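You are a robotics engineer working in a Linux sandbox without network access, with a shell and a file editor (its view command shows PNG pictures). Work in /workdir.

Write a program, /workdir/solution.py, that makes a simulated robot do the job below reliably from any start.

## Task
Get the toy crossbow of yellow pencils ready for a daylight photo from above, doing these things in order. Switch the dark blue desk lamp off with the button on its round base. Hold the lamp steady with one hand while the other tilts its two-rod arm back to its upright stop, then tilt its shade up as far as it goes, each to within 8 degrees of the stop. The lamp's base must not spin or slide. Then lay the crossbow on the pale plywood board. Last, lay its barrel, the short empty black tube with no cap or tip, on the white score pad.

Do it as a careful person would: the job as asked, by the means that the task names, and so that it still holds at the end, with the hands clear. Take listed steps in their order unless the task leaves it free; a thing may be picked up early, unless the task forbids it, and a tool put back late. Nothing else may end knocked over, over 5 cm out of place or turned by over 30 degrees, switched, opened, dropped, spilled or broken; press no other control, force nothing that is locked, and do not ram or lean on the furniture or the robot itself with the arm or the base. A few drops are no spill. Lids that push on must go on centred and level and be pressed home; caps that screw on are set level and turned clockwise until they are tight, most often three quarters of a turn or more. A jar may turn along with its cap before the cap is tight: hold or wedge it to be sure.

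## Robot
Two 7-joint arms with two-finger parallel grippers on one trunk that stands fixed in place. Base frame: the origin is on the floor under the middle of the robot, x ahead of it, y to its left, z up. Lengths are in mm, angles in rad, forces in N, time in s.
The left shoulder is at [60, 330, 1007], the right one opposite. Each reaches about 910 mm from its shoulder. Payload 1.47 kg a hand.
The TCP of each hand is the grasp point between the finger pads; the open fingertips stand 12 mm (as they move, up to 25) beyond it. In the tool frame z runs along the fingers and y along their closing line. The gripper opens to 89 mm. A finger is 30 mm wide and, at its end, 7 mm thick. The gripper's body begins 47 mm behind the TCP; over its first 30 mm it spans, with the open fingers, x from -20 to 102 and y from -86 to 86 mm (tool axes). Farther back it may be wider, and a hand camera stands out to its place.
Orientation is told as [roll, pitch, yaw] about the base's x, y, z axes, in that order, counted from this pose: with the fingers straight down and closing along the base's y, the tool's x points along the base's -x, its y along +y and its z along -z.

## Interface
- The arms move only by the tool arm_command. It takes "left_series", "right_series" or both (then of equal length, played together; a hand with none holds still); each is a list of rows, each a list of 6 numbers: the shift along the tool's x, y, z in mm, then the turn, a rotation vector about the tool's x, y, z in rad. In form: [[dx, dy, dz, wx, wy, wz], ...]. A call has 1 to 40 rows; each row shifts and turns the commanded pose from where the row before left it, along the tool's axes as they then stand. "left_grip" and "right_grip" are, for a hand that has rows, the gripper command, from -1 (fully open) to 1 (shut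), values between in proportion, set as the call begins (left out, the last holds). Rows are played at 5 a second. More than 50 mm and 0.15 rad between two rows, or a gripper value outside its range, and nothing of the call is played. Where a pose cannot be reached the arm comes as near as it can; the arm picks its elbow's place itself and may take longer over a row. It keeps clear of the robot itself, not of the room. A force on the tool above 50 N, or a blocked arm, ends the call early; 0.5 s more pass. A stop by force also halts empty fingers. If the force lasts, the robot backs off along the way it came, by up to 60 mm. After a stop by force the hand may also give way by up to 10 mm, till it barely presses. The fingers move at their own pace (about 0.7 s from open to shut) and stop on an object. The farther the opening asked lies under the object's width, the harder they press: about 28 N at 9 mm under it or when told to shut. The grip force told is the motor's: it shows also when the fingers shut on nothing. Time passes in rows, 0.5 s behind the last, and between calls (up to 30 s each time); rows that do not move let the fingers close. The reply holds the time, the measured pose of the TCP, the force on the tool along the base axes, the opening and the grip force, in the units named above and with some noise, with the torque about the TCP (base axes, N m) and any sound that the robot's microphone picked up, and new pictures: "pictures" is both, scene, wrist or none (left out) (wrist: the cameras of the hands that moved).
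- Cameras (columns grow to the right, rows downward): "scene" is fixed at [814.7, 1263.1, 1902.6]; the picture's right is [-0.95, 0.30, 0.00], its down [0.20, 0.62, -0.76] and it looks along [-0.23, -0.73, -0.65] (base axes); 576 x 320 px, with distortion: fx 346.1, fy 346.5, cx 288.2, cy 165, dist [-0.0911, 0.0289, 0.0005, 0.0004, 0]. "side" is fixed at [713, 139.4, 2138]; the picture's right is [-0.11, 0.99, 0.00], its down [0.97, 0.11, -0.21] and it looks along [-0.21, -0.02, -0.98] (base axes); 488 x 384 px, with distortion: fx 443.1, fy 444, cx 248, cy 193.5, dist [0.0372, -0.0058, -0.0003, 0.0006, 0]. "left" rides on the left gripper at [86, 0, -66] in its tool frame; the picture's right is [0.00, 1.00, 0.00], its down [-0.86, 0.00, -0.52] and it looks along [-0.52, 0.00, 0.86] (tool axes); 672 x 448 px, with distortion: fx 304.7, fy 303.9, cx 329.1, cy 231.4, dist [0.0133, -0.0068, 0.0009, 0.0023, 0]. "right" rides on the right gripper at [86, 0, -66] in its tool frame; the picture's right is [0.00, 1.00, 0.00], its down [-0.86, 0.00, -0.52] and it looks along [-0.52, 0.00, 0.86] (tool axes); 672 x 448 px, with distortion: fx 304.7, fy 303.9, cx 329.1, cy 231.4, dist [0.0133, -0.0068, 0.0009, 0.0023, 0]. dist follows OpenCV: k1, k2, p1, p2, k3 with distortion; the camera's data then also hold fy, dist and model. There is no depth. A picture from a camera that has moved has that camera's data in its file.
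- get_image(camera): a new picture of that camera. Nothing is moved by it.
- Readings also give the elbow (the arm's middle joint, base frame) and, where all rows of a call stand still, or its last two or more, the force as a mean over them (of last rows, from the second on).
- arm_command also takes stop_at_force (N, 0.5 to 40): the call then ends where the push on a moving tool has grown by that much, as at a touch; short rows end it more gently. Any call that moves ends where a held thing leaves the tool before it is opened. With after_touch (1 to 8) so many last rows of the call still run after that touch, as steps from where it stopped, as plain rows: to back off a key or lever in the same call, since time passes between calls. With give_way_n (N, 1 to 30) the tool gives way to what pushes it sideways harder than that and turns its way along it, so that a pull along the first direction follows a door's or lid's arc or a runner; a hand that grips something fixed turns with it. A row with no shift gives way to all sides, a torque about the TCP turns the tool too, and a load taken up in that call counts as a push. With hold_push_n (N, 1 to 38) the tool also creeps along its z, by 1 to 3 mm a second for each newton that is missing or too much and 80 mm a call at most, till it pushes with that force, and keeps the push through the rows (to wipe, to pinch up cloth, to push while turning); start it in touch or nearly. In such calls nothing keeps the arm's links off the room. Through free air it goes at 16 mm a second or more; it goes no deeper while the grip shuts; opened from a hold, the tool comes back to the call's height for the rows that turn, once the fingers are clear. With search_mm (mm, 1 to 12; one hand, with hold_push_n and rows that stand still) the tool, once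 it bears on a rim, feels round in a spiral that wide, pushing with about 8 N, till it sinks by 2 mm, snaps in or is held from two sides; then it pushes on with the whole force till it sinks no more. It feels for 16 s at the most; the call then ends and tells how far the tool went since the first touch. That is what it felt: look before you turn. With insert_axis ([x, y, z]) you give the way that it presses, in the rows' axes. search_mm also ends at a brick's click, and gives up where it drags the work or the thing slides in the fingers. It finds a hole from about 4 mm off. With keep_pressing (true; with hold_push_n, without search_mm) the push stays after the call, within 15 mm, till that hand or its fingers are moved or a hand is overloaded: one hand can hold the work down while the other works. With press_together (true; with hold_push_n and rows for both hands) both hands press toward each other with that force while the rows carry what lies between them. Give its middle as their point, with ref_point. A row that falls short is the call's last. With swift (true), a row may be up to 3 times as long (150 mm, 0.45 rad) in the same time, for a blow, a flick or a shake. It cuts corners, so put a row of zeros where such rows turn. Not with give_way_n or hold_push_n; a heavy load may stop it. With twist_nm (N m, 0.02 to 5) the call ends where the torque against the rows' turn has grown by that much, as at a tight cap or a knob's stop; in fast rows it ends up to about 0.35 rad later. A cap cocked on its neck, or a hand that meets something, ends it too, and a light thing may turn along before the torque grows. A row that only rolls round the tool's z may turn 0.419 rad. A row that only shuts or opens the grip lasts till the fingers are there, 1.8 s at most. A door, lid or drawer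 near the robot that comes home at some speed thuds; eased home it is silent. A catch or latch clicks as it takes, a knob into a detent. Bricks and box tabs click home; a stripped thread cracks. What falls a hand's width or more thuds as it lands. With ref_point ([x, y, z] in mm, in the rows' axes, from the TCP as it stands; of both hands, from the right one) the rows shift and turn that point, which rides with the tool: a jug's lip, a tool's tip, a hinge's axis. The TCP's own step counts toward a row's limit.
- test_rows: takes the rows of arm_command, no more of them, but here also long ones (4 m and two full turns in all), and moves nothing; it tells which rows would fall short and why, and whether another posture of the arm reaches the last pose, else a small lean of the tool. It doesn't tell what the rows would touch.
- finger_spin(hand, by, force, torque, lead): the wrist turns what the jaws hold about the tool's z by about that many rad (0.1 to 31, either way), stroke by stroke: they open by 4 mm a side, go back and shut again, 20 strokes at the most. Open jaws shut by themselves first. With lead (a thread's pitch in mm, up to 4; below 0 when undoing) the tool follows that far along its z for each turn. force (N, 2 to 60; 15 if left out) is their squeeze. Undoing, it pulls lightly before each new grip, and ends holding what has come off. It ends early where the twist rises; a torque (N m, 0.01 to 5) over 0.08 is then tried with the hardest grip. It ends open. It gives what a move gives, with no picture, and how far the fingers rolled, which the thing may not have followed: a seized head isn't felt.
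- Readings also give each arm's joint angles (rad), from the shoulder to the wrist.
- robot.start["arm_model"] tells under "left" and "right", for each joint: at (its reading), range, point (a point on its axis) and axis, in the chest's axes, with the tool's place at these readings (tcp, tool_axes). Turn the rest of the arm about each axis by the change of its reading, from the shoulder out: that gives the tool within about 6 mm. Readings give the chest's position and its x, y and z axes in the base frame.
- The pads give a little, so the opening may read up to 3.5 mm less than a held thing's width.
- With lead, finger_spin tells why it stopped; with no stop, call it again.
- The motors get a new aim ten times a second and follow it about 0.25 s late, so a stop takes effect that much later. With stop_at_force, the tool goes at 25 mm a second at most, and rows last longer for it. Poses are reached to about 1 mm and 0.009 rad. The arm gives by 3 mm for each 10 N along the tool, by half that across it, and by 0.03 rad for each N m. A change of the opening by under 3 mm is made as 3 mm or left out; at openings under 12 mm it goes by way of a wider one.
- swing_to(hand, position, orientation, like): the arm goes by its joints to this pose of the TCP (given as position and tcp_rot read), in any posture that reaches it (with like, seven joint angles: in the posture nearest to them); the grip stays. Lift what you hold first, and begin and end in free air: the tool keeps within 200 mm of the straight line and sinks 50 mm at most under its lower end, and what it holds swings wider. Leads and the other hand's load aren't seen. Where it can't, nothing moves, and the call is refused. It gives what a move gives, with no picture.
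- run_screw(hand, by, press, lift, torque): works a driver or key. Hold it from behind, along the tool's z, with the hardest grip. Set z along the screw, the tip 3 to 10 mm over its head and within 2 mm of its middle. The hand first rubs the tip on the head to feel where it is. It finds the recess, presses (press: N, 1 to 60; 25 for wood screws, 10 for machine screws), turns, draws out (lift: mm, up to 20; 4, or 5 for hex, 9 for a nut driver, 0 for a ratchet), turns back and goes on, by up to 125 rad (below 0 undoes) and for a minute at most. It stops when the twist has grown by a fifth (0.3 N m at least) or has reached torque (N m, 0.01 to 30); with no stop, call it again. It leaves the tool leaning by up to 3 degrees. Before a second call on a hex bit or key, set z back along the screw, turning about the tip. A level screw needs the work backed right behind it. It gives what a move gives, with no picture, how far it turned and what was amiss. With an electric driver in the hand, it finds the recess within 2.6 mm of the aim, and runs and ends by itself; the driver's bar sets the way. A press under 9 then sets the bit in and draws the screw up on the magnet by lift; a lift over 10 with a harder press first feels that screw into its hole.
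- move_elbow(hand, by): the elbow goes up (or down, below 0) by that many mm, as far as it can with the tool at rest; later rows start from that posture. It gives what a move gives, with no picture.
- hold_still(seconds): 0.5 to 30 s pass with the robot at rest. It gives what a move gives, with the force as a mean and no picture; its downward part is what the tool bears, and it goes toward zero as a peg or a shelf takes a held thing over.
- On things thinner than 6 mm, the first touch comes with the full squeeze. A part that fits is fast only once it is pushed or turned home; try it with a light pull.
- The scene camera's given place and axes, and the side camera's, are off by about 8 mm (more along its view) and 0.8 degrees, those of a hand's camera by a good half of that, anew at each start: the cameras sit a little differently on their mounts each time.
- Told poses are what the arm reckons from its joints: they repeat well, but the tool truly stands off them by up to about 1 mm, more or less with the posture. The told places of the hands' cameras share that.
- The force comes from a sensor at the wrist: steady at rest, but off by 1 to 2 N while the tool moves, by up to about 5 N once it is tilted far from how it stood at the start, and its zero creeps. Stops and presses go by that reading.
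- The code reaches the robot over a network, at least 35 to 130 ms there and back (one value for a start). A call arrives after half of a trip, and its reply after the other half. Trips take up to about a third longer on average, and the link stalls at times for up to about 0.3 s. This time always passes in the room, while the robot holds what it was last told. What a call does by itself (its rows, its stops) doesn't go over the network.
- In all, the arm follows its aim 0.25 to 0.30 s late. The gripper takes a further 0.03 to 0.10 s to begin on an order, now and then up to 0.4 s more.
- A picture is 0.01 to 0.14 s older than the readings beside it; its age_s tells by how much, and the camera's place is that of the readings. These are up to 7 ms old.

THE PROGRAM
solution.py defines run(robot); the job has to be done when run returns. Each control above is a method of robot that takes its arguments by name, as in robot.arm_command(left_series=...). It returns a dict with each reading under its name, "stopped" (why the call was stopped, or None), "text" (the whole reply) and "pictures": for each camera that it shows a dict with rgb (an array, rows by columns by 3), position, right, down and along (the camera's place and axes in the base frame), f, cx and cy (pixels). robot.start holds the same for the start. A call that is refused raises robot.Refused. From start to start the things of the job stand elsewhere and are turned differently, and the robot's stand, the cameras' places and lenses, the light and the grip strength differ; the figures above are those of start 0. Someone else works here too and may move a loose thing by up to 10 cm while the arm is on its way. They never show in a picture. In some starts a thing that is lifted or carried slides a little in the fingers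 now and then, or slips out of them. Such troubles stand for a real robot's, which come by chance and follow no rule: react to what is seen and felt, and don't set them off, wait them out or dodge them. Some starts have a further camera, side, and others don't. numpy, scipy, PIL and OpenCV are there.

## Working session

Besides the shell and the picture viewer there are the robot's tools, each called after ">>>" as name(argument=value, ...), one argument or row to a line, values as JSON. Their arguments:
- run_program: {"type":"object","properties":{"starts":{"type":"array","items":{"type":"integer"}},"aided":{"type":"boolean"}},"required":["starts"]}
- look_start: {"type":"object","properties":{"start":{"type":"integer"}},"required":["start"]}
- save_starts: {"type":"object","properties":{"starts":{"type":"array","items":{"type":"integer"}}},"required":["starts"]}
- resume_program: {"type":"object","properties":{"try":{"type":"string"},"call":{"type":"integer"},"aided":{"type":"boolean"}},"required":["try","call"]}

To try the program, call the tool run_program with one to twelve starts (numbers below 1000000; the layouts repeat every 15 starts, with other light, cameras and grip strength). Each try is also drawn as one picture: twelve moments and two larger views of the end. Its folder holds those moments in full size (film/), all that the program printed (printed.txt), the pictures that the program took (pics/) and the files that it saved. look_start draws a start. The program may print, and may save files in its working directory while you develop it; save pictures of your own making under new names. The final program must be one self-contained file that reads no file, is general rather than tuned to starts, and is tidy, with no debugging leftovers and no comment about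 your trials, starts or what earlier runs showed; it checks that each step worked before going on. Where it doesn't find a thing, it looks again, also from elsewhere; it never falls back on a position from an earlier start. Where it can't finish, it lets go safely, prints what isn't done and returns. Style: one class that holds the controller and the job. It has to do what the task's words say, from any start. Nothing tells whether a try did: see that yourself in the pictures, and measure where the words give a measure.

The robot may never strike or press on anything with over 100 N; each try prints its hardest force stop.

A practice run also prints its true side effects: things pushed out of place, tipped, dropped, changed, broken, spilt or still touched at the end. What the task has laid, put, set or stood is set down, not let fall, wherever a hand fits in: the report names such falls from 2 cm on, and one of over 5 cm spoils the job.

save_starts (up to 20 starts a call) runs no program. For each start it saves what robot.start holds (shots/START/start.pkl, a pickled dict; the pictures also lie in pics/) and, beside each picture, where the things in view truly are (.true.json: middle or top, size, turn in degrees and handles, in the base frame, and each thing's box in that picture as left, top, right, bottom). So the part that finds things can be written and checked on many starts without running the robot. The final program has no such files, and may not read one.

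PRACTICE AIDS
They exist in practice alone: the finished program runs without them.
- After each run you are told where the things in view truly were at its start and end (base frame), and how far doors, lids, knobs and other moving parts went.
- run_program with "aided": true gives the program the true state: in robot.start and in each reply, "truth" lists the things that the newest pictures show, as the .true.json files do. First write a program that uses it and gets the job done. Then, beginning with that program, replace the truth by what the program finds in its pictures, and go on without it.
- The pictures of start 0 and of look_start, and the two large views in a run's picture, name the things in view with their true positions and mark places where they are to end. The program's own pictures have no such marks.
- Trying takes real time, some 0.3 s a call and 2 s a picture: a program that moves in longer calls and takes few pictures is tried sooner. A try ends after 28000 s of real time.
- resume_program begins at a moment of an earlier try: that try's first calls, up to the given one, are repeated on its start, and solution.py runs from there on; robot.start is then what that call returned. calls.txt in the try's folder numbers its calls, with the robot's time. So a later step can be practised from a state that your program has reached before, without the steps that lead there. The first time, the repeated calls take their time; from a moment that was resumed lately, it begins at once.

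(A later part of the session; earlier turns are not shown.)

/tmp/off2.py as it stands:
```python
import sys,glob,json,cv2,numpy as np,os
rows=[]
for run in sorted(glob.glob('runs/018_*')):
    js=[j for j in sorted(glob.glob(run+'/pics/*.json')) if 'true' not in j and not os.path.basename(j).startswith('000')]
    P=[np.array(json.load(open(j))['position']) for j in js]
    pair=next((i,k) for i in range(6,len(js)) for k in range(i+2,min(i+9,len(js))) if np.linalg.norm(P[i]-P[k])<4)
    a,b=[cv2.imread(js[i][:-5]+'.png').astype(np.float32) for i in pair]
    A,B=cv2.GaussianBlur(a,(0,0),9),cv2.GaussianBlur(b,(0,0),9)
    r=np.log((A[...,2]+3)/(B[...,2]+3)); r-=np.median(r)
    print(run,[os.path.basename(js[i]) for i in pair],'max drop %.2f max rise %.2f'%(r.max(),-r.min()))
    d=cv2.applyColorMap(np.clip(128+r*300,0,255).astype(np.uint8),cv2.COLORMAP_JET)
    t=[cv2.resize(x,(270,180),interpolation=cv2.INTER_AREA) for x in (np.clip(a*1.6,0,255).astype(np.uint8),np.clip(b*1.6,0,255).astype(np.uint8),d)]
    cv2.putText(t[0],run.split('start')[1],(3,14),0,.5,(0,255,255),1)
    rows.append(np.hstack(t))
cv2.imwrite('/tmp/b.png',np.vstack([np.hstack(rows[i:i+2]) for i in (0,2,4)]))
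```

>>> run_program(
  starts=[155694,112787,366980,462606,855220,243899],
)

```text
start 155694: the program ran to its end; ended at 347 s after 177 calls; force stops 0; side effects: none; picture: runs/024_start155694/film.png
truly, at the start (base frame, mm): lamp button middle [660.0, 260.0, 779.0], slid to -0.0 (shut 0.0, open 3.0); desk lamp middle [650.0, 330.0, 863.0], turned -90.0 degrees; lamp arm middle [644.0, 330.0, 1061.0], turned to 15.3 degrees (shut -25.0, open 35.0); lamp head middle [461.0, 331.0, 1161.0], turned to 0.0 degrees (shut -50.0, open 25.0); pencil crossbow middle [628.0, 647.0, 760.0], turned -90.0 degrees; plywood board middle [383.0, 641.0, 756.0], turned -13.0 degrees; pen barrel middle [370.0, -118.0, 754.0], turned 171.0 degrees; score pad middle [327.0, 390.0, 753.0], turned 14.0 degrees
truly, at the end (base frame, mm): lamp button middle [660.0, 260.0, 779.0], slid to -0.0 (shut 0.0, open 3.0); desk lamp middle [650.0, 330.0, 863.0], turned -90.0 degrees; lamp arm middle [725.0, 330.0, 1080.0], turned to -25.0 degrees (shut -25.0, open 35.0); lamp head middle [727.0, 331.0, 1323.0], turned to -50.0 degrees (shut -50.0, open 25.0); pencil crossbow middle [398.0, 635.0, 772.0], turned -12.0 degrees; plywood board middle [383.0, 641.0, 756.0], turned -14.0 degrees; pen barrel middle [326.0, 390.0, 760.0], turned -165.0 degrees; score pad middle [327.0, 390.0, 753.0], turned 14.0 degrees
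truly, parts that move: lamp button slides from 0 (shut) to 3 (open) mm: -0 at the start, -0 to 2.3 on the way, -0 at the end; lamp arm turns from -25 (shut) to 35 (open) degrees: 15.3 at the start, -25 to 15.8 on the way, -25 at the end; lamp head turns from -50 (shut) to 25 (open) degrees: 0 at the start, -50 to 0.5 on the way, -50 at the end; clothes peg trigger turns from 0 (shut) to 19 (open) degrees: -0 at the start, -0 to -0 on the way, -0 at the end; spring balance hook slides from 0 (shut) to 62 (open) mm: 0 at the start, 0 to 0 on the way, 0 at the end; kitchen scale tare button slides from 0 (shut) to 2 (open) mm: -0 at the start, -0 to -0 on the way, -0 at the end
Done: the lamp is off and tilted back, and the crossbow and its barrel are laid out.

start 112787: the program ran to its end; ended at 325 s after 170 calls; force stops 0; side effects: none; picture: runs/024_start112787/film.png
truly, at the start (base frame, mm): lamp button middle [675.0, 208.0, 779.0], slid to -0.0 (shut 0.0, open 3.0); desk lamp middle [664.0, 278.0, 863.0], turned -89.0 degrees; lamp arm middle [657.0, 278.0, 1061.0], turned to 15.2 degrees (shut -25.0, open 35.0); lamp head middle [475.0, 276.0, 1161.0], turned to 0.0 degrees (shut -50.0, open 25.0); pencil crossbow middle [678.0, 547.0, 760.0], turned -90.0 degrees; plywood board middle [370.0, 405.0, 756.0], turned 150.0 degrees; pen barrel middle [544.0, 51.0, 754.0], turned -88.0 degrees; score pad middle [325.0, -16.0, 753.0], turned 64.0 degrees
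truly, at the end (base frame, mm): lamp button middle [675.0, 208.0, 779.0], slid to -0.0 (shut 0.0, open 3.0); desk lamp middle [664.0, 278.0, 863.0], turned -89.0 degrees; lamp arm middle [739.0, 279.0, 1080.0], turned to -25.0 degrees (shut -25.0, open 35.0); lamp head middle [741.0, 280.0, 1323.0], turned to -50.0 degrees (shut -50.0, open 25.0); pencil crossbow middle [383.0, 396.0, 772.0], turned -30.0 degrees; plywood board middle [370.0, 405.0, 756.0], turned 150.0 degrees; pen barrel middle [326.0, -15.0, 760.0], turned -116.0 degrees; score pad middle [325.0, -16.0, 753.0], turned 64.0 degrees
truly, parts that move: lamp button slides from 0 (shut) to 3 (open) mm: -0 at the start, -0 to 1.5 on the way, -0 at the end; lamp arm turns from -25 (shut) to 35 (open) degrees: 15.2 at the start, -25 to 15.8 on the way, -25 at the end; lamp head turns from -50 (shut) to 25 (open) degrees: 0 at the start, -50 to 0.3 on the way, -50 at the end; clothes peg trigger turns from 0 (shut) to 19 (open) degrees: -0 at the start, -0 to -0 on the way, -0 at the end; spring balance hook slides from 0 (shut) to 62 (open) mm: 0 at the start, 0 to 0 on the way, 0 at the end
Done: the lamp is off and tilted back, and the crossbow and its barrel are laid out.

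start 366980: the program ran to its end; ended at 335 s after 165 calls; force stops 0; side effects: none; picture: runs/024_start366980/film.png
truly, at the start (base frame, mm): lamp button middle [710.0, 110.0, 779.0], slid to -0.0 (shut 0.0, open 3.0); desk lamp middle [700.0, 180.0, 863.0], turned -90.0 degrees; lamp arm middle [694.0, 180.0, 1061.0], turned to 15.3 degrees (shut -25.0, open 35.0); lamp head middle [511.0, 181.0, 1161.0], turned to 0.0 degrees (shut -50.0, open 25.0); pencil crossbow middle [678.0, 497.0, 760.0], turned -90.0 degrees; plywood board middle [372.0, 602.0, 756.0], turned 22.0 degrees; pen barrel middle [517.0, -146.0, 754.0], turned 87.0 degrees; score pad middle [428.0, 247.0, 753.0], turned -127.0 degrees
truly, at the end (base frame, mm): lamp button middle [710.0, 110.0, 779.0], slid to -0.0 (shut 0.0, open 3.0); desk lamp middle [700.0, 180.0, 863.0], turned -90.0 degrees; lamp arm middle [775.0, 180.0, 1080.0], turned to -25.0 degrees (shut -25.0, open 35.0); lamp head middle [777.0, 181.0, 1323.0], turned to -50.0 degrees (shut -50.0, open 25.0); pencil crossbow middle [355.0, 598.0, 772.0], turned -156.0 degrees; plywood board middle [372.0, 602.0, 756.0], turned 22.0 degrees; pen barrel middle [425.0, 247.0, 760.0], turned 53.0 degrees; score pad middle [428.0, 247.0, 753.0], turned -127.0 degrees; clothes peg trigger middle [298.0, 571.0, 782.0], turned to -0.0 degrees (shut 0.0, open 19.0)
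truly, parts that move: lamp button slides from 0 (shut) to 3 (open) mm: -0 at the start, -0 to 1.9 on the way, -0 at the end; lamp arm turns from -25 (shut) to 35 (open) degrees: 15.3 at the start, -25 to 15.8 on the way, -25 at the end; lamp head turns from -50 (shut) to 25 (open) degrees: 0 at the start, -50 to 0.8 on the way, -50 at the end; clothes peg trigger turns from 0 (shut) to 19 (open) degrees: -0 at the start, -0 to -0 on the way, -0 at the end; spring balance hook slides from 0 (shut) to 62 (open) mm: 0 at the start, 0 to 0 on the way, 0 at the end; kitchen scale tare button slides from 0 (shut) to 2 (open) mm: -0 at the start, -0 to -0 on the way, -0 at the end
Done: the lamp is off and tilted back, and the crossbow and its barrel are laid out.

start 462606: the program ran to its end; ended at 403 s after 200 calls; force stops 0; side effects: none; picture: runs/024_start462606/film.png
truly, at the start (base frame, mm): lamp button middle [660.0, 60.0, 779.0], slid to -0.0 (shut 0.0, open 3.0); desk lamp middle [650.0, 130.0, 863.0], turned -90.0 degrees; lamp arm middle [644.0, 130.0, 1061.0], turned to 15.3 degrees (shut -25.0, open 35.0); lamp head middle [461.0, 131.0, 1161.0], turned to 0.0 degrees (shut -50.0, open 25.0); pencil crossbow middle [628.0, 447.0, 760.0], turned -90.0 degrees; plywood board middle [342.0, 439.0, 756.0], turned -92.0 degrees; pen barrel middle [425.0, -304.0, 754.0], turned -150.0 degrees; score pad middle [333.0, 67.0, 753.0], turned 141.0 degrees
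truly, at the end (base frame, mm): lamp button middle [660.0, 60.0, 779.0], slid to -0.0 (shut 0.0, open 3.0); desk lamp middle [650.0, 130.0, 863.0], turned -90.0 degrees; lamp arm middle [725.0, 130.0, 1080.0], turned to -25.0 degrees (shut -25.0, open 35.0); lamp head middle [727.0, 131.0, 1323.0], turned to -50.0 degrees (shut -50.0, open 25.0); pencil crossbow middle [340.0, 422.0, 772.0], turned -91.0 degrees; plywood board middle [342.0, 439.0, 756.0], turned -92.0 degrees; pen barrel middle [335.0, 66.0, 760.0], turned -39.0 degrees; score pad middle [333.0, 67.0, 753.0], turned 141.0 degrees
truly, parts that move: lamp button slides from 0 (shut) to 3 (open) mm: -0 at the start, -0 to 0.5 on the way, -0 at the end; lamp arm turns from -25 (shut) to 35 (open) degrees: 15.3 at the start, -25 to 15.8 on the way, -25 at the end; lamp head turns from -50 (shut) to 25 (open) degrees: 0 at the start, -50 to 0.4 on the way, -50 at the end; clothes peg trigger turns from 0 (shut) to 19 (open) degrees: -0 at the start, -0 to -0 on the way, -0 at the end; spring balance hook slides from 0 (shut) to 62 (open) mm: 0 at the start, 0 to 0 on the way, 0 at the end; kitchen scale tare button slides from 0 (shut) to 2 (open) mm: -0 at the start, -0 to -0 on the way, -0 at the end
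Done: the lamp is off and tilted back, and the crossbow and its barrel are laid out.

start 855220: the program ran to its end; ended at 325 s after 165 calls; force stops 0; side effects: none; picture: runs/024_start855220/film.png
truly, at the start (base frame, mm): lamp button middle [710.0, 110.0, 779.0], slid to -0.0 (shut 0.0, open 3.0); desk lamp middle [700.0, 180.0, 863.0], turned -90.0 degrees; lamp arm middle [694.0, 180.0, 1061.0], turned to 15.3 degrees (shut -25.0, open 35.0); lamp head middle [511.0, 181.0, 1161.0], turned to 0.0 degrees (shut -50.0, open 25.0); pencil crossbow middle [678.0, 497.0, 760.0], turned -90.0 degrees; plywood board middle [383.0, 516.0, 756.0], turned -124.0 degrees; pen barrel middle [279.0, -241.0, 754.0], turned -95.0 degrees; score pad middle [349.0, 180.0, 753.0], turned 60.0 degrees
truly, at the end (base frame, mm): lamp button middle [710.0, 110.0, 779.0], slid to -0.0 (shut 0.0, open 3.0); desk lamp middle [700.0, 180.0, 863.0], turned -90.0 degrees; lamp arm middle [775.0, 180.0, 1080.0], turned to -25.0 degrees (shut -25.0, open 35.0); lamp head middle [777.0, 181.0, 1323.0], turned to -50.0 degrees (shut -50.0, open 25.0); pencil crossbow middle [372.0, 503.0, 772.0], turned -122.0 degrees; plywood board middle [383.0, 516.0, 756.0], turned -124.0 degrees; pen barrel middle [349.0, 181.0, 760.0], turned -120.0 degrees; score pad middle [349.0, 180.0, 753.0], turned 60.0 degrees
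truly, parts that move: lamp button slides from 0 (shut) to 3 (open) mm: -0 at the start, -0 to 2.4 on the way, -0 at the end; lamp arm turns from -25 (shut) to 35 (open) degrees: 15.3 at the start, -25 to 15.8 on the way, -25 at the end; lamp head turns from -50 (shut) to 25 (open) degrees: 0 at the start, -50 to 0.6 on the way, -50 at the end; clothes peg trigger turns from 0 (shut) to 19 (open) degrees: -0 at the start, -0 to -0 on the way, -0 at the end; spring balance hook slides from 0 (shut) to 62 (open) mm: 0 at the start, 0 to 0 on the way, 0 at the end
Done: the lamp is off and tilted back, and the crossbow and its barrel are laid out.

start 243899: the program ran to its end; ended at 336 s after 171 calls; force stops 0; side effects: none; picture: runs/024_start243899/film.png
truly, at the start (base frame, mm): lamp button middle [660.0, 160.0, 779.0], slid to -0.0 (shut 0.0, open 3.0); desk lamp middle [650.0, 230.0, 863.0], turned -90.0 degrees; lamp arm middle [644.0, 230.0, 1061.0], turned to 15.3 degrees (shut -25.0, open 35.0); lamp head middle [461.0, 231.0, 1161.0], turned to 0.0 degrees (shut -50.0, open 25.0); pencil crossbow middle [628.0, 547.0, 760.0], turned -90.0 degrees; plywood board middle [390.0, 531.0, 756.0], turned 114.0 degrees; pen barrel middle [429.0, -160.0, 754.0], turned 102.0 degrees; score pad middle [386.0, 235.0, 753.0], turned 179.0 degrees
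truly, at the end (base frame, mm): lamp button middle [660.0, 160.0, 779.0], slid to -0.0 (shut 0.0, open 3.0); desk lamp middle [650.0, 230.0, 863.0], turned -90.0 degrees; lamp arm middle [725.0, 230.0, 1080.0], turned to -25.0 degrees (shut -25.0, open 35.0); lamp head middle [727.0, 231.0, 1323.0], turned to -50.0 degrees (shut -50.0, open 25.0); pencil crossbow middle [396.0, 515.0, 772.0], turned -64.0 degrees; plywood board middle [390.0, 531.0, 756.0], turned 114.0 degrees; pen barrel middle [385.0, 236.0, 760.0], turned 178.0 degrees; score pad middle [386.0, 235.0, 753.0], turned 179.0 degrees
truly, parts that move: lamp button slides from 0 (shut) to 3 (open) mm: -0 at the start, -0 to 2 on the way, -0 at the end; lamp arm turns from -25 (shut) to 35 (open) degrees: 15.3 at the start, -25 to 15.8 on the way, -25 at the end; lamp head turns from -50 (shut) to 25 (open) degrees: 0 at the start, -50 to 0.7 on the way, -50 at the end; clothes peg trigger turns from 0 (shut) to 19 (open) degrees: -0 at the start, -0 to -0 on the way, -0 at the end; spring balance hook slides from 0 (shut) to 62 (open) mm: 0 at the start, 0 to 0 on the way, 0 at the end; kitchen scale tare button slides from 0 (shut) to 2 (open) mm: -0 at the start, -0 to -0 on the way, -0 at the end
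Done: the lamp is off and tilted back, and the crossbow and its barrel are laid out.
```

```bash
cd /workdir && sed -i "s#runs/018_\*#runs/024_*#" /tmp/off2.py && python3 /tmp/off2.py && python3 - <<'E'
import glob,json,os,cv2,numpy as np
for run in sorted(glob.glob('runs/024_*')):
    C=[c.split() for c in open(run+'/calls.txt').read().split('\n') if c]
    t=[0]+[float(c[1]) for c in C]
    seq=[(int(c[0]),c[3],round(t[i+1]-t[i],1)) for i,c in enumerate(C)]
    runs=[];cur=[]
    for n,k,d in seq:
        if k=='arm_command': cur.append((n,d))
        else:
            if len(cur)>=8 and cur[0][0]>95: runs.append(cur)
            cur=[]
    print(run[5:])
    for r in runs: print('    from call',r[0][0],[d for _,d in r])
ims=[]
for p in sorted(glob.glob('runs/024_start462606/pics/*.png')):
    n=os.path.basename(p)[:-4]
    if int(n[:3])>120:
        im=cv2.resize(cv2.imread(p),(288,192),interpolation=cv2.INTER_AREA); cv2.putText(im,n,(4,16),0,.55,(0,255,255),2); ims.append(im)
while len(ims)%6: ims.append(ims[0]*0)
cv2.imwrite('/tmp/c.png',np.vstack([np.hstack(ims[i:i+6]) for i in range(0,len(ims),6)]))
E
```

```text
runs/024_start112787 ['030_right.json', '043_right.json'] max drop 1.38 max rise 0.13
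runs/024_start155694 ['031_right.json', '044_right.json'] max drop 1.40 max rise 0.13
runs/024_start243899 ['027_right.json', '040_right.json'] max drop 1.47 max rise 0.18
runs/024_start366980 ['031_right.json', '044_right.json'] max drop 1.40 max rise 0.12
runs/024_start462606 ['026_right.json', '042_right.json'] max drop 1.44 max rise 0.07
runs/024_start855220 ['031_right.json', '044_right.json'] max drop 1.46 max rise 0.12
024_start112787
    from call 110 [0.7, 0.8, 1.8, 4.6, 0.8, 1.5, 1.8, 4.8, 0.7, 3.8, 1.3, 1.4, 1.1]
    from call 137 [0.8, 0.7, 1.9, 4.6, 0.7, 1.6, 1.7, 3.2, 0.8, 4.7, 1.3, 1.4, 1.1]
024_start155694
    from call 118 [0.8, 0.8, 1.9, 5.0, 0.8, 1.6, 1.8, 4.9, 0.8, 3.9, 1.4, 1.4, 1.2]
    from call 150 [1.6, 0.8, 1.9, 4.7, 0.8, 1.4, 1.8, 6.4, 0.9, 5.1, 1.4, 1.4, 1.2]
024_start243899
    from call 113 [0.9, 0.8, 1.9, 4.8, 0.8, 1.6, 1.9, 4.0, 0.8, 4.1, 1.4, 1.4, 1.2]
    from call 141 [0.8, 0.9, 1.9, 4.6, 0.9, 1.6, 1.8, 4.9, 0.9, 4.7, 1.4, 1.4, 1.3]
024_start366980
    from call 108 [0.9, 0.9, 2.0, 4.7, 0.9, 1.7, 1.9, 4.1, 0.9, 4.3, 1.5, 1.4, 1.3]
    from call 137 [0.9, 0.9, 1.9, 4.9, 0.9, 1.4, 1.9, 5.7, 0.9, 4.9, 1.5, 1.5, 1.3]
024_start462606
    from call 110 [0.8, 0.8, 1.9, 4.9, 0.8, 1.8, 1.9, 4.0, 0.8, 4.0, 1.6, 1.5, 1.4]
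    from call 152 [0.8, 0.8, 1.9, 4.9, 0.8, 1.9, 1.8, 1.4, 1.4]
    from call 173 [0.9, 0.8, 1.9, 4.5, 0.8, 1.6, 1.9, 6.6, 0.8, 4.4, 1.6, 2.2, 1.3]
024_start855220
    from call 109 [0.8, 0.8, 1.9, 4.7, 0.8, 1.6, 1.8, 4.0, 0.8, 4.3, 1.4, 1.4, 1.2]
    from call 136 [0.8, 0.8, 1.9, 4.5, 0.8, 1.8, 1.8, 5.6, 0.8, 4.7, 1.6, 1.4, 1.2]
```

View /tmp/b.png

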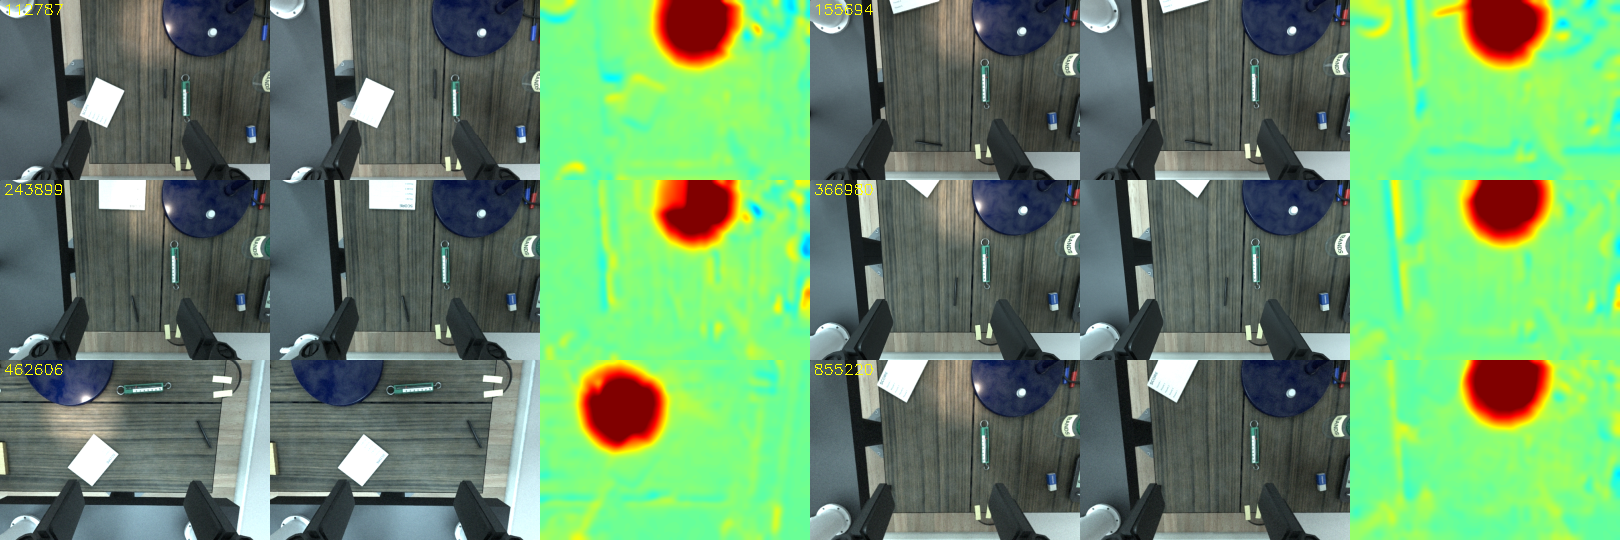

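View /tmp/c.png

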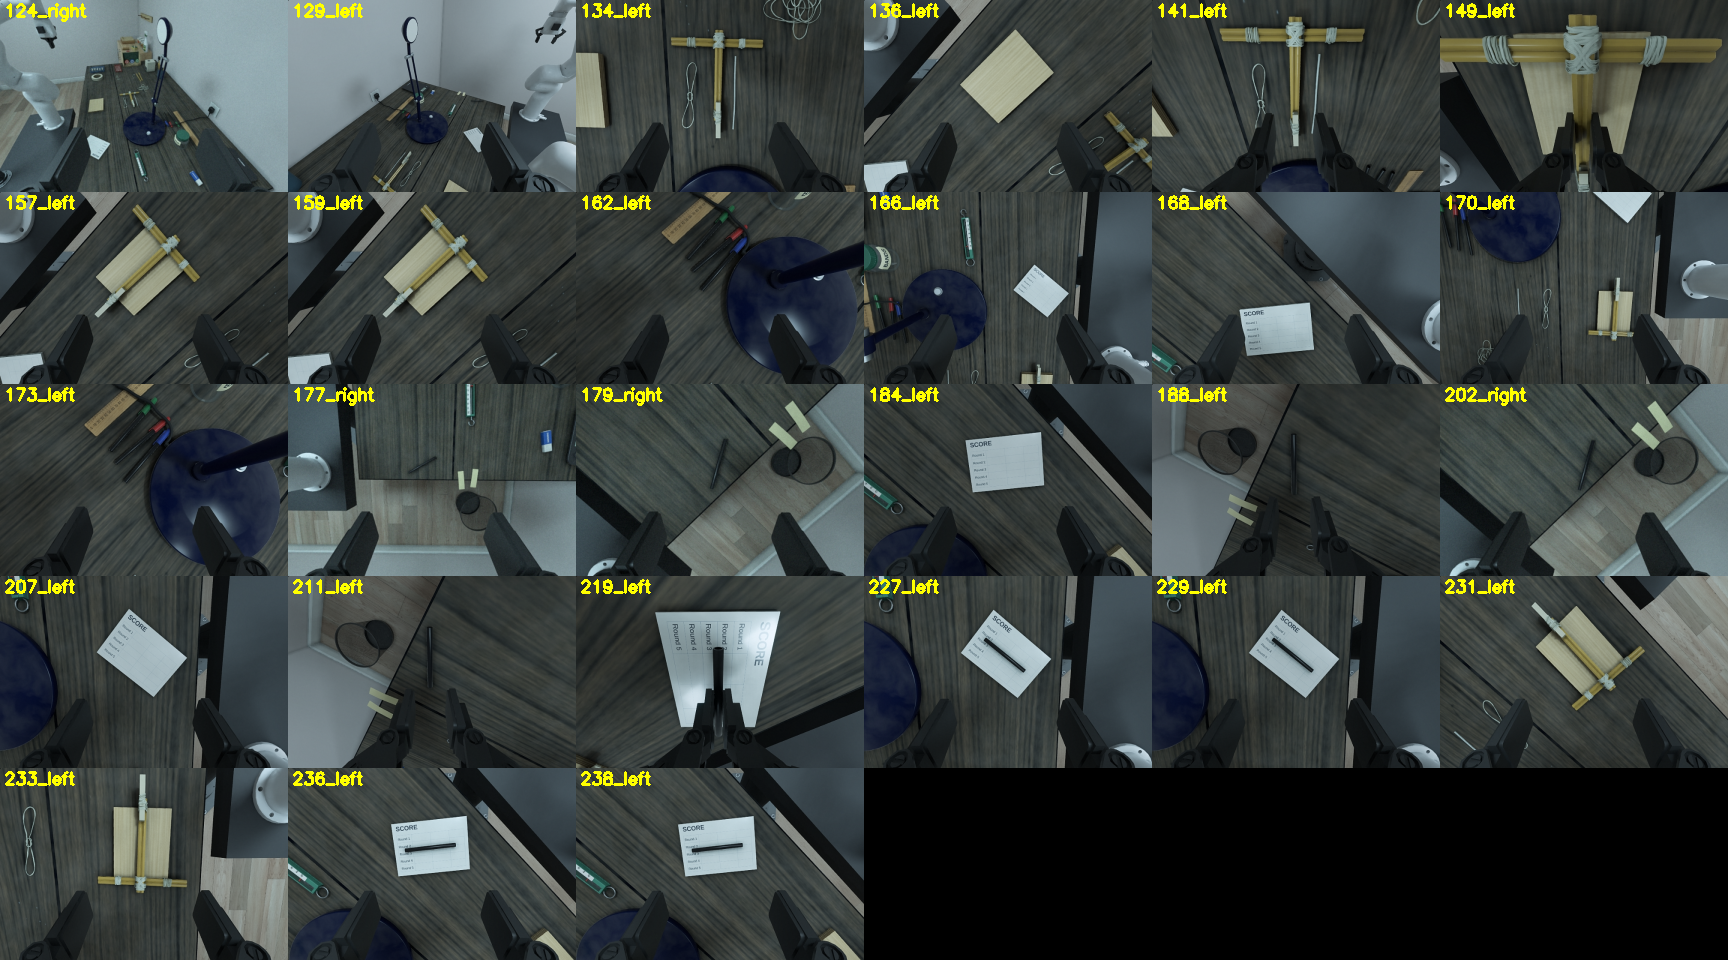

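```bash
cd /workdir && cat > solution.py <<'E'
def run(robot):
    print("\n".join(line for line in robot.start["text"].split("\n") if line.startswith(("left_", "stopped"))))
    robot.get_image(camera="left")
E
```

```text
(no output)
```

>>> resume_program(
  try="024_start462606",
  call=155,
)

```text
start 462606: the program ran to its end; ended at 316 s after 1 calls; force stops 0; side effects: none; picture: runs/025_start462606/film.png
truly, at the start (base frame, mm): lamp button middle [660.0, 60.0, 779.0], slid to -0.0 (shut 0.0, open 3.0); desk lamp middle [650.0, 130.0, 863.0], turned -90.0 degrees; lamp arm middle [644.0, 130.0, 1061.0], turned to 15.3 degrees (shut -25.0, open 35.0); lamp head middle [461.0, 131.0, 1161.0], turned to 0.0 degrees (shut -50.0, open 25.0); pencil crossbow middle [628.0, 447.0, 760.0], turned -90.0 degrees; plywood board middle [342.0, 439.0, 756.0], turned -92.0 degrees; pen barrel middle [425.0, -304.0, 754.0], turned -150.0 degrees; score pad middle [333.0, 67.0, 753.0], turned 141.0 degrees
truly, at the end (base frame, mm): lamp button middle [660.0, 60.0, 779.0], slid to -0.0 (shut 0.0, open 3.0); desk lamp middle [650.0, 130.0, 863.0], turned -90.0 degrees; lamp arm middle [725.0, 130.0, 1080.0], turned to -25.0 degrees (shut -25.0, open 35.0); lamp head middle [727.0, 131.0, 1323.0], turned to -50.0 degrees (shut -50.0, open 25.0); pencil crossbow middle [340.0, 422.0, 772.0], turned -91.0 degrees; plywood board middle [342.0, 439.0, 756.0], turned -92.0 degrees; pen barrel middle [425.0, -304.0, 754.0], turned -150.0 degrees; score pad middle [333.0, 67.0, 753.0], turned 141.0 degrees; strip of masking tape middle [553.0, -353.0, 749.0], its own corners [[558.0, -322.0, 750.0], [540.0, -324.0, 750.0], [548.0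, -384.0, 747.0], [566.0, -382.0, 748.0]], 100% lying open; strip of masking tape middle [595.0, -346.0, 750.0], its own corners [[606.0, -317.0, 750.0], [588.0, -315.0, 750.0], [584.0, -375.0, 748.0], [602.0, -376.0, 748.0]], 100% lying open; spring balance hook middle [572.0, -143.0, 757.0], slid to 0.0 (shut 0.0, open 62.0); spring balance middle [564.0, -87.0, 757.0], turned -86.0 degrees; eraser middle [805.0, -230.0, 756.0], turned -78.0 degrees
truly, parts that move: lamp button slides from 0 (shut) to 3 (open) mm: -0 at the start, -0 to 0.5 on the way, -0 at the end; lamp arm turns from -25 (shut) to 35 (open) degrees: 15.3 at the start, -25 to 15.8 on the way, -25 at the end; lamp head turns from -50 (shut) to 25 (open) degrees: 0 at the start, -50 to 0.4 on the way, -50 at the end; clothes peg trigger turns from 0 (shut) to 19 (open) degrees: -0 at the start, -0 to -0 on the way, -0 at the end; spring balance hook slides from 0 (shut) to 62 (open) mm: 0 at the start, 0 to 0 on the way, 0 at the end; kitchen scale tare button slides from 0 (shut) to 2 (open) mm: -0 at the start, -0 to -0 on the way, -0 at the end
left_position: [424.0, -301.1, 777.6]
left_tcp_rot: [-0.138, -0.005, 0.525]
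left_contact_force: [-0.4, 0.5, 1.3]
left_wrist_torque: [0.0, -0.04, 0.0]
left_gripper_width: 29.5
left_grip_force: 0.1
left_joint angles: [1.049, 1.056, 0.0, 1.009, -0.007, 0.939, -1.564]
left_elbow: [200.0, 86.2, 1105.9]
stopped in row 21 (left hand): the force on the tool changed by as much as was asked; the commanded pose now lies on the row's line, as far along as the tool got
```

>>> resume_program(
  try="024_start462606",
  call=157,
)

```text
start 462606: the program ran to its end; ended at 319 s after 1 calls; force stops 0; side effects: pen barrel is still touched; picture: runs/026_start462606/film.png
truly, at the start (base frame, mm): lamp button middle [660.0, 60.0, 779.0], slid to -0.0 (shut 0.0, open 3.0); desk lamp middle [650.0, 130.0, 863.0], turned -90.0 degrees; lamp arm middle [644.0, 130.0, 1061.0], turned to 15.3 degrees (shut -25.0, open 35.0); lamp head middle [461.0, 131.0, 1161.0], turned to 0.0 degrees (shut -50.0, open 25.0); pencil crossbow middle [628.0, 447.0, 760.0], turned -90.0 degrees; plywood board middle [342.0, 439.0, 756.0], turned -92.0 degrees; pen barrel middle [425.0, -304.0, 754.0], turned -150.0 degrees; score pad middle [333.0, 67.0, 753.0], turned 141.0 degrees
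truly, at the end (base frame, mm): lamp button middle [660.0, 60.0, 779.0], slid to -0.0 (shut 0.0, open 3.0); desk lamp middle [650.0, 130.0, 863.0], turned -90.0 degrees; lamp arm middle [725.0, 130.0, 1080.0], turned to -25.0 degrees (shut -25.0, open 35.0); lamp head middle [727.0, 131.0, 1323.0], turned to -50.0 degrees (shut -50.0, open 25.0); pencil crossbow middle [340.0, 422.0, 772.0], turned -91.0 degrees; plywood board middle [342.0, 439.0, 756.0], turned -92.0 degrees; pen barrel middle [426.0, -306.0, 754.0], turned -150.0 degrees; score pad middle [333.0, 67.0, 753.0], turned 141.0 degrees; strip of masking tape middle [553.0, -353.0, 749.0], its own corners [[558.0, -322.0, 750.0], [540.0, -324.0, 750.0], [548.0, -384.0, 747.0], [566.0, -382.0, 748.0]], 100% lying open; strip of masking tape middle [595.0, -346.0, 750.0], its own corners [[606.0, -317.0, 750.0], [588.0, -315.0, 750.0], [584.0, -375.0, 748.0], [602.0, -376.0, 748.0]], 100% lying open; spring balance hook middle [572.0, -143.0, 757.0], slid to 0.0 (shut 0.0, open 62.0); spring balance middle [564.0, -87.0, 757.0], turned -86.0 degrees; eraser middle [805.0, -230.0, 756.0], turned -78.0 degrees
truly, parts that move: lamp button slides from 0 (shut) to 3 (open) mm: -0 at the start, -0 to -0 on the way, -0 at the end; lamp arm turns from -25 (shut) to 35 (open) degrees: 15.3 at the start, -25 to 15.3 on the way, -25 at the end; lamp head turns from -50 (shut) to 25 (open) degrees: 0 at the start, -50 to 0 on the way, -50 at the end; spring balance hook slides from 0 (shut) to 62 (open) mm: 0 at the start, 0 to 0 on the way, 0 at the end
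left_position: [424.3, -301.5, 782.1]
left_tcp_rot: [-0.143, -0.003, 0.525]
left_contact_force: [-0.6, 0.6, 4.8]
left_mean force: [-0.69, 0.59, 4.0]
left_wrist_torque: [-0.01, 0.02, -0.01]
left_gripper_width: 0.0
left_grip_force: 18.7
left_joint angles: [1.047, 1.047, 0.0, 1.012, -0.007, 0.939, -1.566]
left_elbow: [200.0, 86.9, 1108.0]
```

>>> resume_program(
  try="024_start462606",
  call=178,
)

```text
start 462606: the program ran to its end; ended at 359 s after 1 calls; force stops 0; side effects: pen barrel is still touched; picture: runs/027_start462606/film.png
truly, at the start (base frame, mm): lamp button middle [660.0, 60.0, 779.0], slid to -0.0 (shut 0.0, open 3.0); desk lamp middle [650.0, 130.0, 863.0], turned -90.0 degrees; lamp arm middle [644.0, 130.0, 1061.0], turned to 15.3 degrees (shut -25.0, open 35.0); lamp head middle [461.0, 131.0, 1161.0], turned to 0.0 degrees (shut -50.0, open 25.0); pencil crossbow middle [628.0, 447.0, 760.0], turned -90.0 degrees; plywood board middle [342.0, 439.0, 756.0], turned -92.0 degrees; pen barrel middle [425.0, -304.0, 754.0], turned -150.0 degrees; score pad middle [333.0, 67.0, 753.0], turned 141.0 degrees
truly, at the end (base frame, mm): lamp button middle [660.0, 60.0, 779.0], slid to -0.0 (shut 0.0, open 3.0); desk lamp middle [650.0, 130.0, 863.0], turned -90.0 degrees; lamp arm middle [725.0, 130.0, 1080.0], turned to -25.0 degrees (shut -25.0, open 35.0); lamp head middle [727.0, 131.0, 1323.0], turned to -50.0 degrees (shut -50.0, open 25.0); pencil crossbow middle [340.0, 422.0, 772.0], turned -91.0 degrees; plywood board middle [342.0, 439.0, 756.0], turned -92.0 degrees; pen barrel middle [430.0, -313.0, 754.0], turned -150.0 degrees; score pad middle [333.0, 67.0, 753.0], turned 141.0 degrees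; strip of masking tape middle [553.0, -353.0, 749.0], its own corners [[558.0, -322.0, 750.0], [540.0, -324.0, 750.0], [548.0, -384.0, 747.0], [566.0, -382.0, 748.0]], 100% lying open; strip of masking tape middle [595.0, -346.0, 750.0], its own corners [[606.0, -317.0, 750.0], [588.0, -315.0, 750.0], [584.0, -375.0, 748.0], [602.0, -376.0, 748.0]], 100% lying open; spring balance hook middle [572.0, -143.0, 757.0], slid to 0.0 (shut 0.0, open 62.0); spring balance middle [564.0, -87.0, 757.0], turned -86.0 degrees; eraser middle [805.0, -230.0, 756.0], turned -78.0 degrees
truly, parts that move: lamp button slides from 0 (shut) to 3 (open) mm: -0 at the start, -0 to -0 on the way, -0 at the end; lamp arm turns from -25 (shut) to 35 (open) degrees: 15.3 at the start, -25 to 15.3 on the way, -25 at the end; lamp head turns from -50 (shut) to 25 (open) degrees: 0 at the start, -50 to 0 on the way, -50 at the end; spring balance hook slides from 0 (shut) to 62 (open) mm: 0 at the start, 0 to 0 on the way, 0 at the end; clothes peg trigger turns from 0 (shut) to 19 (open) degrees: -0 at the start, -0 to -0 on the way, -0 at the end
left_position: [430.2, -309.7, 778.6]
left_tcp_rot: [-0.136, 0.005, 0.527]
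left_contact_force: [-0.2, 0.1, 0.8]
left_mean force: [-0.27, 0.1, 0.67]
left_wrist_torque: [0.01, -0.04, 0.01]
left_gripper_width: 7.9
left_grip_force: 24.6
left_joint angles: [1.009, 1.126, 0.077, 0.88, -0.077, 1.002, -1.539]
left_elbow: [210.0, 84.9, 1086.0]
```

>>> resume_program(
  try="017_start828741",
  call=151,
)

```text
start 828741: the program ran to its end; ended at 316 s after 1 calls; force stops 0; side effects: pen barrel is still touched; picture: runs/028_start828741/film.png
truly, at the start (base frame, mm): lamp button middle [660.0, 60.0, 779.0], slid to -0.0 (shut 0.0, open 3.0); desk lamp middle [650.0, 130.0, 863.0], turned -90.0 degrees; lamp arm middle [644.0, 130.0, 1061.0], turned to 15.3 degrees (shut -25.0, open 35.0); lamp head middle [461.0, 131.0, 1161.0], turned to 0.0 degrees (shut -50.0, open 25.0); pencil crossbow middle [628.0, 447.0, 760.0], turned -90.0 degrees; plywood board middle [342.0, 439.0, 756.0], turned -92.0 degrees; pen barrel middle [425.0, -304.0, 754.0], turned -150.0 degrees; score pad middle [333.0, 67.0, 753.0], turned 141.0 degrees
truly, at the end (base frame, mm): lamp button middle [660.0, 60.0, 779.0], slid to -0.0 (shut 0.0, open 3.0); desk lamp middle [650.0, 130.0, 863.0], turned -90.0 degrees; lamp arm middle [725.0, 130.0, 1080.0], turned to -25.0 degrees (shut -25.0, open 35.0); lamp head middle [727.0, 131.0, 1323.0], turned to -50.0 degrees (shut -50.0, open 25.0); pencil crossbow middle [338.0, 423.0, 772.0], turned -90.0 degrees; plywood board middle [342.0, 439.0, 756.0], turned -92.0 degrees; pen barrel middle [425.0, -304.0, 754.0], turned -150.0 degrees; score pad middle [333.0, 67.0, 753.0], turned 141.0 degrees; strip of masking tape middle [553.0, -353.0, 749.0], its own corners [[558.0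, -322.0, 750.0], [540.0, -324.0, 750.0], [548.0, -384.0, 747.0], [566.0, -382.0, 748.0]], 100% lying open; strip of masking tape middle [595.0, -346.0, 750.0], its own corners [[606.0, -317.0, 750.0], [588.0, -315.0, 750.0], [584.0, -375.0, 748.0], [602.0, -376.0, 748.0]], 100% lying open; spring balance hook middle [572.0, -143.0, 757.0], slid to 0.0 (shut 0.0, open 62.0); spring balance middle [564.0, -87.0, 757.0], turned -86.0 degrees; eraser middle [805.0, -230.0, 756.0], turned -78.0 degrees
truly, parts that move: lamp button slides from 0 (shut) to 3 (open) mm: -0 at the start, -0 to 0.7 on the way, -0 at the end; lamp arm turns from -25 (shut) to 35 (open) degrees: 15.3 at the start, -25 to 15.8 on the way, -25 at the end; lamp head turns from -50 (shut) to 25 (open) degrees: 0 at the start, -50 to 0.4 on the way, -50 at the end; clothes peg trigger turns from 0 (shut) to 19 (open) degrees: -0 at the start, -0 to -0 on the way, -0 at the end; spring balance hook slides from 0 (shut) to 62 (open) mm: 0 at the start, 0 to 0 on the way, 0 at the end; kitchen scale tare button slides from 0 (shut) to 2 (open) mm: -0 at the start, -0 to -0 on the way, -0 at the end
left_position: [422.6, -301.8, 779.1]
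left_tcp_rot: [-0.142, 0.0, 0.524]
left_contact_force: [0.0, 0.2, 0.9]
left_mean force: [-0.34, 0.45, 0.49]
left_wrist_torque: [-0.11, 0.01, 0.0]
left_gripper_width: 7.3
left_grip_force: 28.1
left_joint angles: [1.042, 1.051, 0.014, 1.016, -0.016, 0.935, -1.56]
left_elbow: [201.1, 87.9, 1106.9]
```

```bash
cd /workdir && cp /tmp/final_keep.py solution.py && md5sum solution.py final_v1.py; ls runs | tail -5
```

```text
1cbcc5b6f56ab5fe0937ee4713cd738e  solution.py
1cbcc5b6f56ab5fe0937ee4713cd738e  final_v1.py
024_start855220
025_start462606
026_start462606
027_start462606
028_start828741
```

```bash
cd /workdir && cat build.sh; ls src dev shots | head -120; grep -n "self.clearance(\|self.choose(\|def leading_edge" -r src/*.py; grep -n -A12 "def leading_edge" solution.py; cat /tmp/ed.py
```

```text
#!/bin/bash
cd /workdir
if [ -z "$1" ]; then cat src/*.py > solution.py; else cat src/[0-8]*.py dev/harness.py dev/$1.py > solution.py; fi
python3 -m py_compile solution.py
dev:
cal0.py
common.py
data.py
ex1.py
ex2.py
ex3.py
ex4.py
ex5.py
ex6.py
ex7.py
ex8.py
ex9.py
forces.py
geo0.py
geo1.py
harness.py
kin.py
lib.py
ls.py
mkbar.py
off.py
offcheck.py
plan0.py
sph0.py
t1.py
t10.py
t11.py
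t12.py
t13.py
t14.py
t15.py
t16.py
t17.py
t18.py
t19.py
t2.py
t20.py
t21.py
t22.py
t3.py
t4.py
t5.py
t6.py
t7.py
t8.py
t9.py
t_lamp0.py
t_shape.py

shots:
0
1
10
11
12
13
14
2
3
4
5
6
7
8
9

src:
00_head.py
10_motion.py
20_sight.py
25_calib.py
30_lampsight.py
35_survey.py
40_lamp.py
45_lampdo.py
50_things.py
55_locate.py
60_lay.py
70_job.py
90_run.py
src/10_motion.py:186:            least = np.minimum(least, self.clearance(hand, q, opening, lamps and lamps[step], working=step > 0))
src/10_motion.py:204:        gaps = np.minimum(self.clearance(hand, ends, opening, floor=floor) - 3, 30)
src/10_motion.py:212:            return np.all(self.clearance(hand, q, opening, floor=floor) > needed)
src/10_motion.py:221:                    or self.clearance(hand, via[None], opening, floor=125)[0] < 35):
src/20_sight.py:30:        plan = self.choose(hand, [[pose] for pose in poses], FULL_OPENING, costs=costs, gap=35.0, seeds=4)
src/40_lamp.py:8:    def leading_edge(self, tool, toward, opening=0.0):
src/40_lamp.py:24:        return self.choose(hand, ways, 0.0, costs=costs, seeds=6)
src/40_lamp.py:41:        plan = self.choose(hand, ways, 40.0, lamps=lamps, costs=costs, seeds=8)
src/40_lamp.py:61:        plan = self.choose(hand, ways, 0.0, lamps=lamps, costs=costs, gap=6.0, seeds=12)
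src/60_lay.py:35:        plans = [self.choose(hand, ways, item.thing.width + GRIP_PLAY, costs=costs, seeds=6) for hand in HANDS]
src/60_lay.py:95:        plan = self.choose(hand, ways, item.thing.width + GRIP_PLAY, costs=np.abs(turns), gap=5.0,
722:    def leading_edge(self, tool, toward, opening=0.0):
723-        """Middle of the fingertips' edge that leads in a direction, from the TCP."""
724-        lead = np.round(toward @ tool, 2)
725-        return tool @ (15 * np.sign(lead[0]), (opening / 2 + 7) * np.sign(lead[1]), self.tip_length(opening))
726-
727-    def plan_press(self, hand, spot):
728-        """Plans to come straight down on a spot of the base with shut fingers, leaning no more than needed."""
729-        origin, axes = self.lamp_frames(self.lamp)[0]
730-        ways, costs = [], []
731-        for lean, swerve, roll in product((0, 12, 24, 36, 48), (-40, -20, 0, 20, 40), (0, 90, -90, 180)):
732-            outward = origin + axes @ spot - self.shoulder(hand)
733-            toward = self.heading(np.arctan2(outward[1], outward[0]) + swerve * DEG)
734-            tool = self.axes(np.sin(lean * DEG) * toward - np.cos(lean * DEG) * UP, toward) @ self.turn(UP * roll * DEG)
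def sub(f,*pairs):
    f='/workdir/src/'+f; s=open(f).read()
    for a,b in pairs:
        assert s.count(a)==1,(f,s.count(a),a)
        s=s.replace(a,b)
    open(f,'w').write(s)
```

```bash
cd /workdir && for f in src/ex7.py src/ex8.py src/ex9.py dev/ex7.py dev/ex8.py dev/ex9.py; do [ -f $f ] && { echo "== $f"; cat $f; }; done; grep -l "plan_move" dev/*.py
```

```text
== dev/ex7.py

def run(robot):
    import io, contextlib
    c=Dev(robot)
    with open('log.txt','w') as f, contextlib.redirect_stdout(f):
        try: c.work()
        except Exception:
            import traceback; traceback.print_exc(file=f)
    print(''.join(open('log.txt').readlines()[-1:] + [l for l in open('log.txt') if l.startswith(('Done','Stopped','The lamp'))]))
== dev/ex8.py

class Faulty(Dev):
    """Own fault injection for practice: wrong beliefs and an opened grip."""
    def __init__(self,robot):
        super().__init__(robot); self.tries={}; self.rng=np.random.default_rng(int(abs(robot.start['left_position'][0])*10))
    def off(self,item):
        for _ in range(100):
            d=self.heading(self.rng.uniform(0,6.28))*self.rng.uniform(50,100)
            if item.place[0]+d[0]>290 and self.lamp_distance(item.place+d,self.lamp)>70: break
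        self.note('FAULT belief',item.thing.name,d)
        item.place=item.place+d; item.yaw+=self.rng.uniform(-.4,.4)
    def move(self,item,plate):
        n=self.tries[item.thing.name]=self.tries.get(item.thing.name,0)+1
        self.drop=n==2
        if n==1: self.off(item)
        if n==3: self.off(plate)
        return super().move(item,plate)
    def carry(self,goal):
        if self.drop:
            self.drop=False; hand=self.held.hand; item=self.known[self.held.thing.name]
            d=(goal.place-item.place)*(1,1,0)*self.rng.uniform(.15,.8)
            self.shift(hand,d,step=20); self.note('FAULT drop'); self.set_opening(hand,40); self.set_opening(hand,0)
        return super().carry(goal)

def run(robot):
    import io, contextlib
    c=Faulty(robot)
    with open('log.txt','w') as f, contextlib.redirect_stdout(f):
        try: c.work()
        except Exception:
            import traceback; traceback.print_exc(file=f)
    print(''.join(open('log.txt').readlines()[-1:] + [l for l in open('log.txt') if l.startswith(('Done','Stopped','The lamp'))]))
== dev/ex9.py

class Faulty(Dev):
    """Practice only: the first move lays the thing right beside its plate."""
    def __init__(self,robot):
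        super().__init__(robot); self.tries={}; self.rng=np.random.default_rng(int(abs(robot.start['left_position'][0])*10))
    def tilt_lamp(self): pass
    def check_layout(self): pass
    def move(self,item,plate):
        n=self.tries[item.thing.name]=self.tries.get(item.thing.name,0)+1
        if n>1 or item.thing is CROSSBOW and False: return super().move(item,plate)
        gap=self.rng.choice([1.5,5,11])
        across=self.heading(plate.yaw+np.pi/2); across*=np.sign(across@(item.place-plate.place))
        goal=SimpleNamespace(place=plate.place+across*(plate.thing.width/2+gap+item.thing.width/2),yaw=plate.yaw)
        self.note('FAULT beside',item.thing.name,gap)
        plan=self.plan_move(item,goal)
        if plan and self.pick_up(plan,item): self.carry(goal)
        self.put_down()

def run(robot):
    import io, contextlib
    c=Faulty(robot)
    with open('log.txt','w') as f, contextlib.redirect_stdout(f):
        try: c.work()
        except Exception:
            import traceback; traceback.print_exc(file=f)
    print(''.join(open('log.txt').readlines()[-1:] + [l for l in open('log.txt') if l.startswith(('Done','Stopped','The lamp')) or 'FAULT' in l]))
dev/ex9.py
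dev/harness.py
dev/t15.py
```

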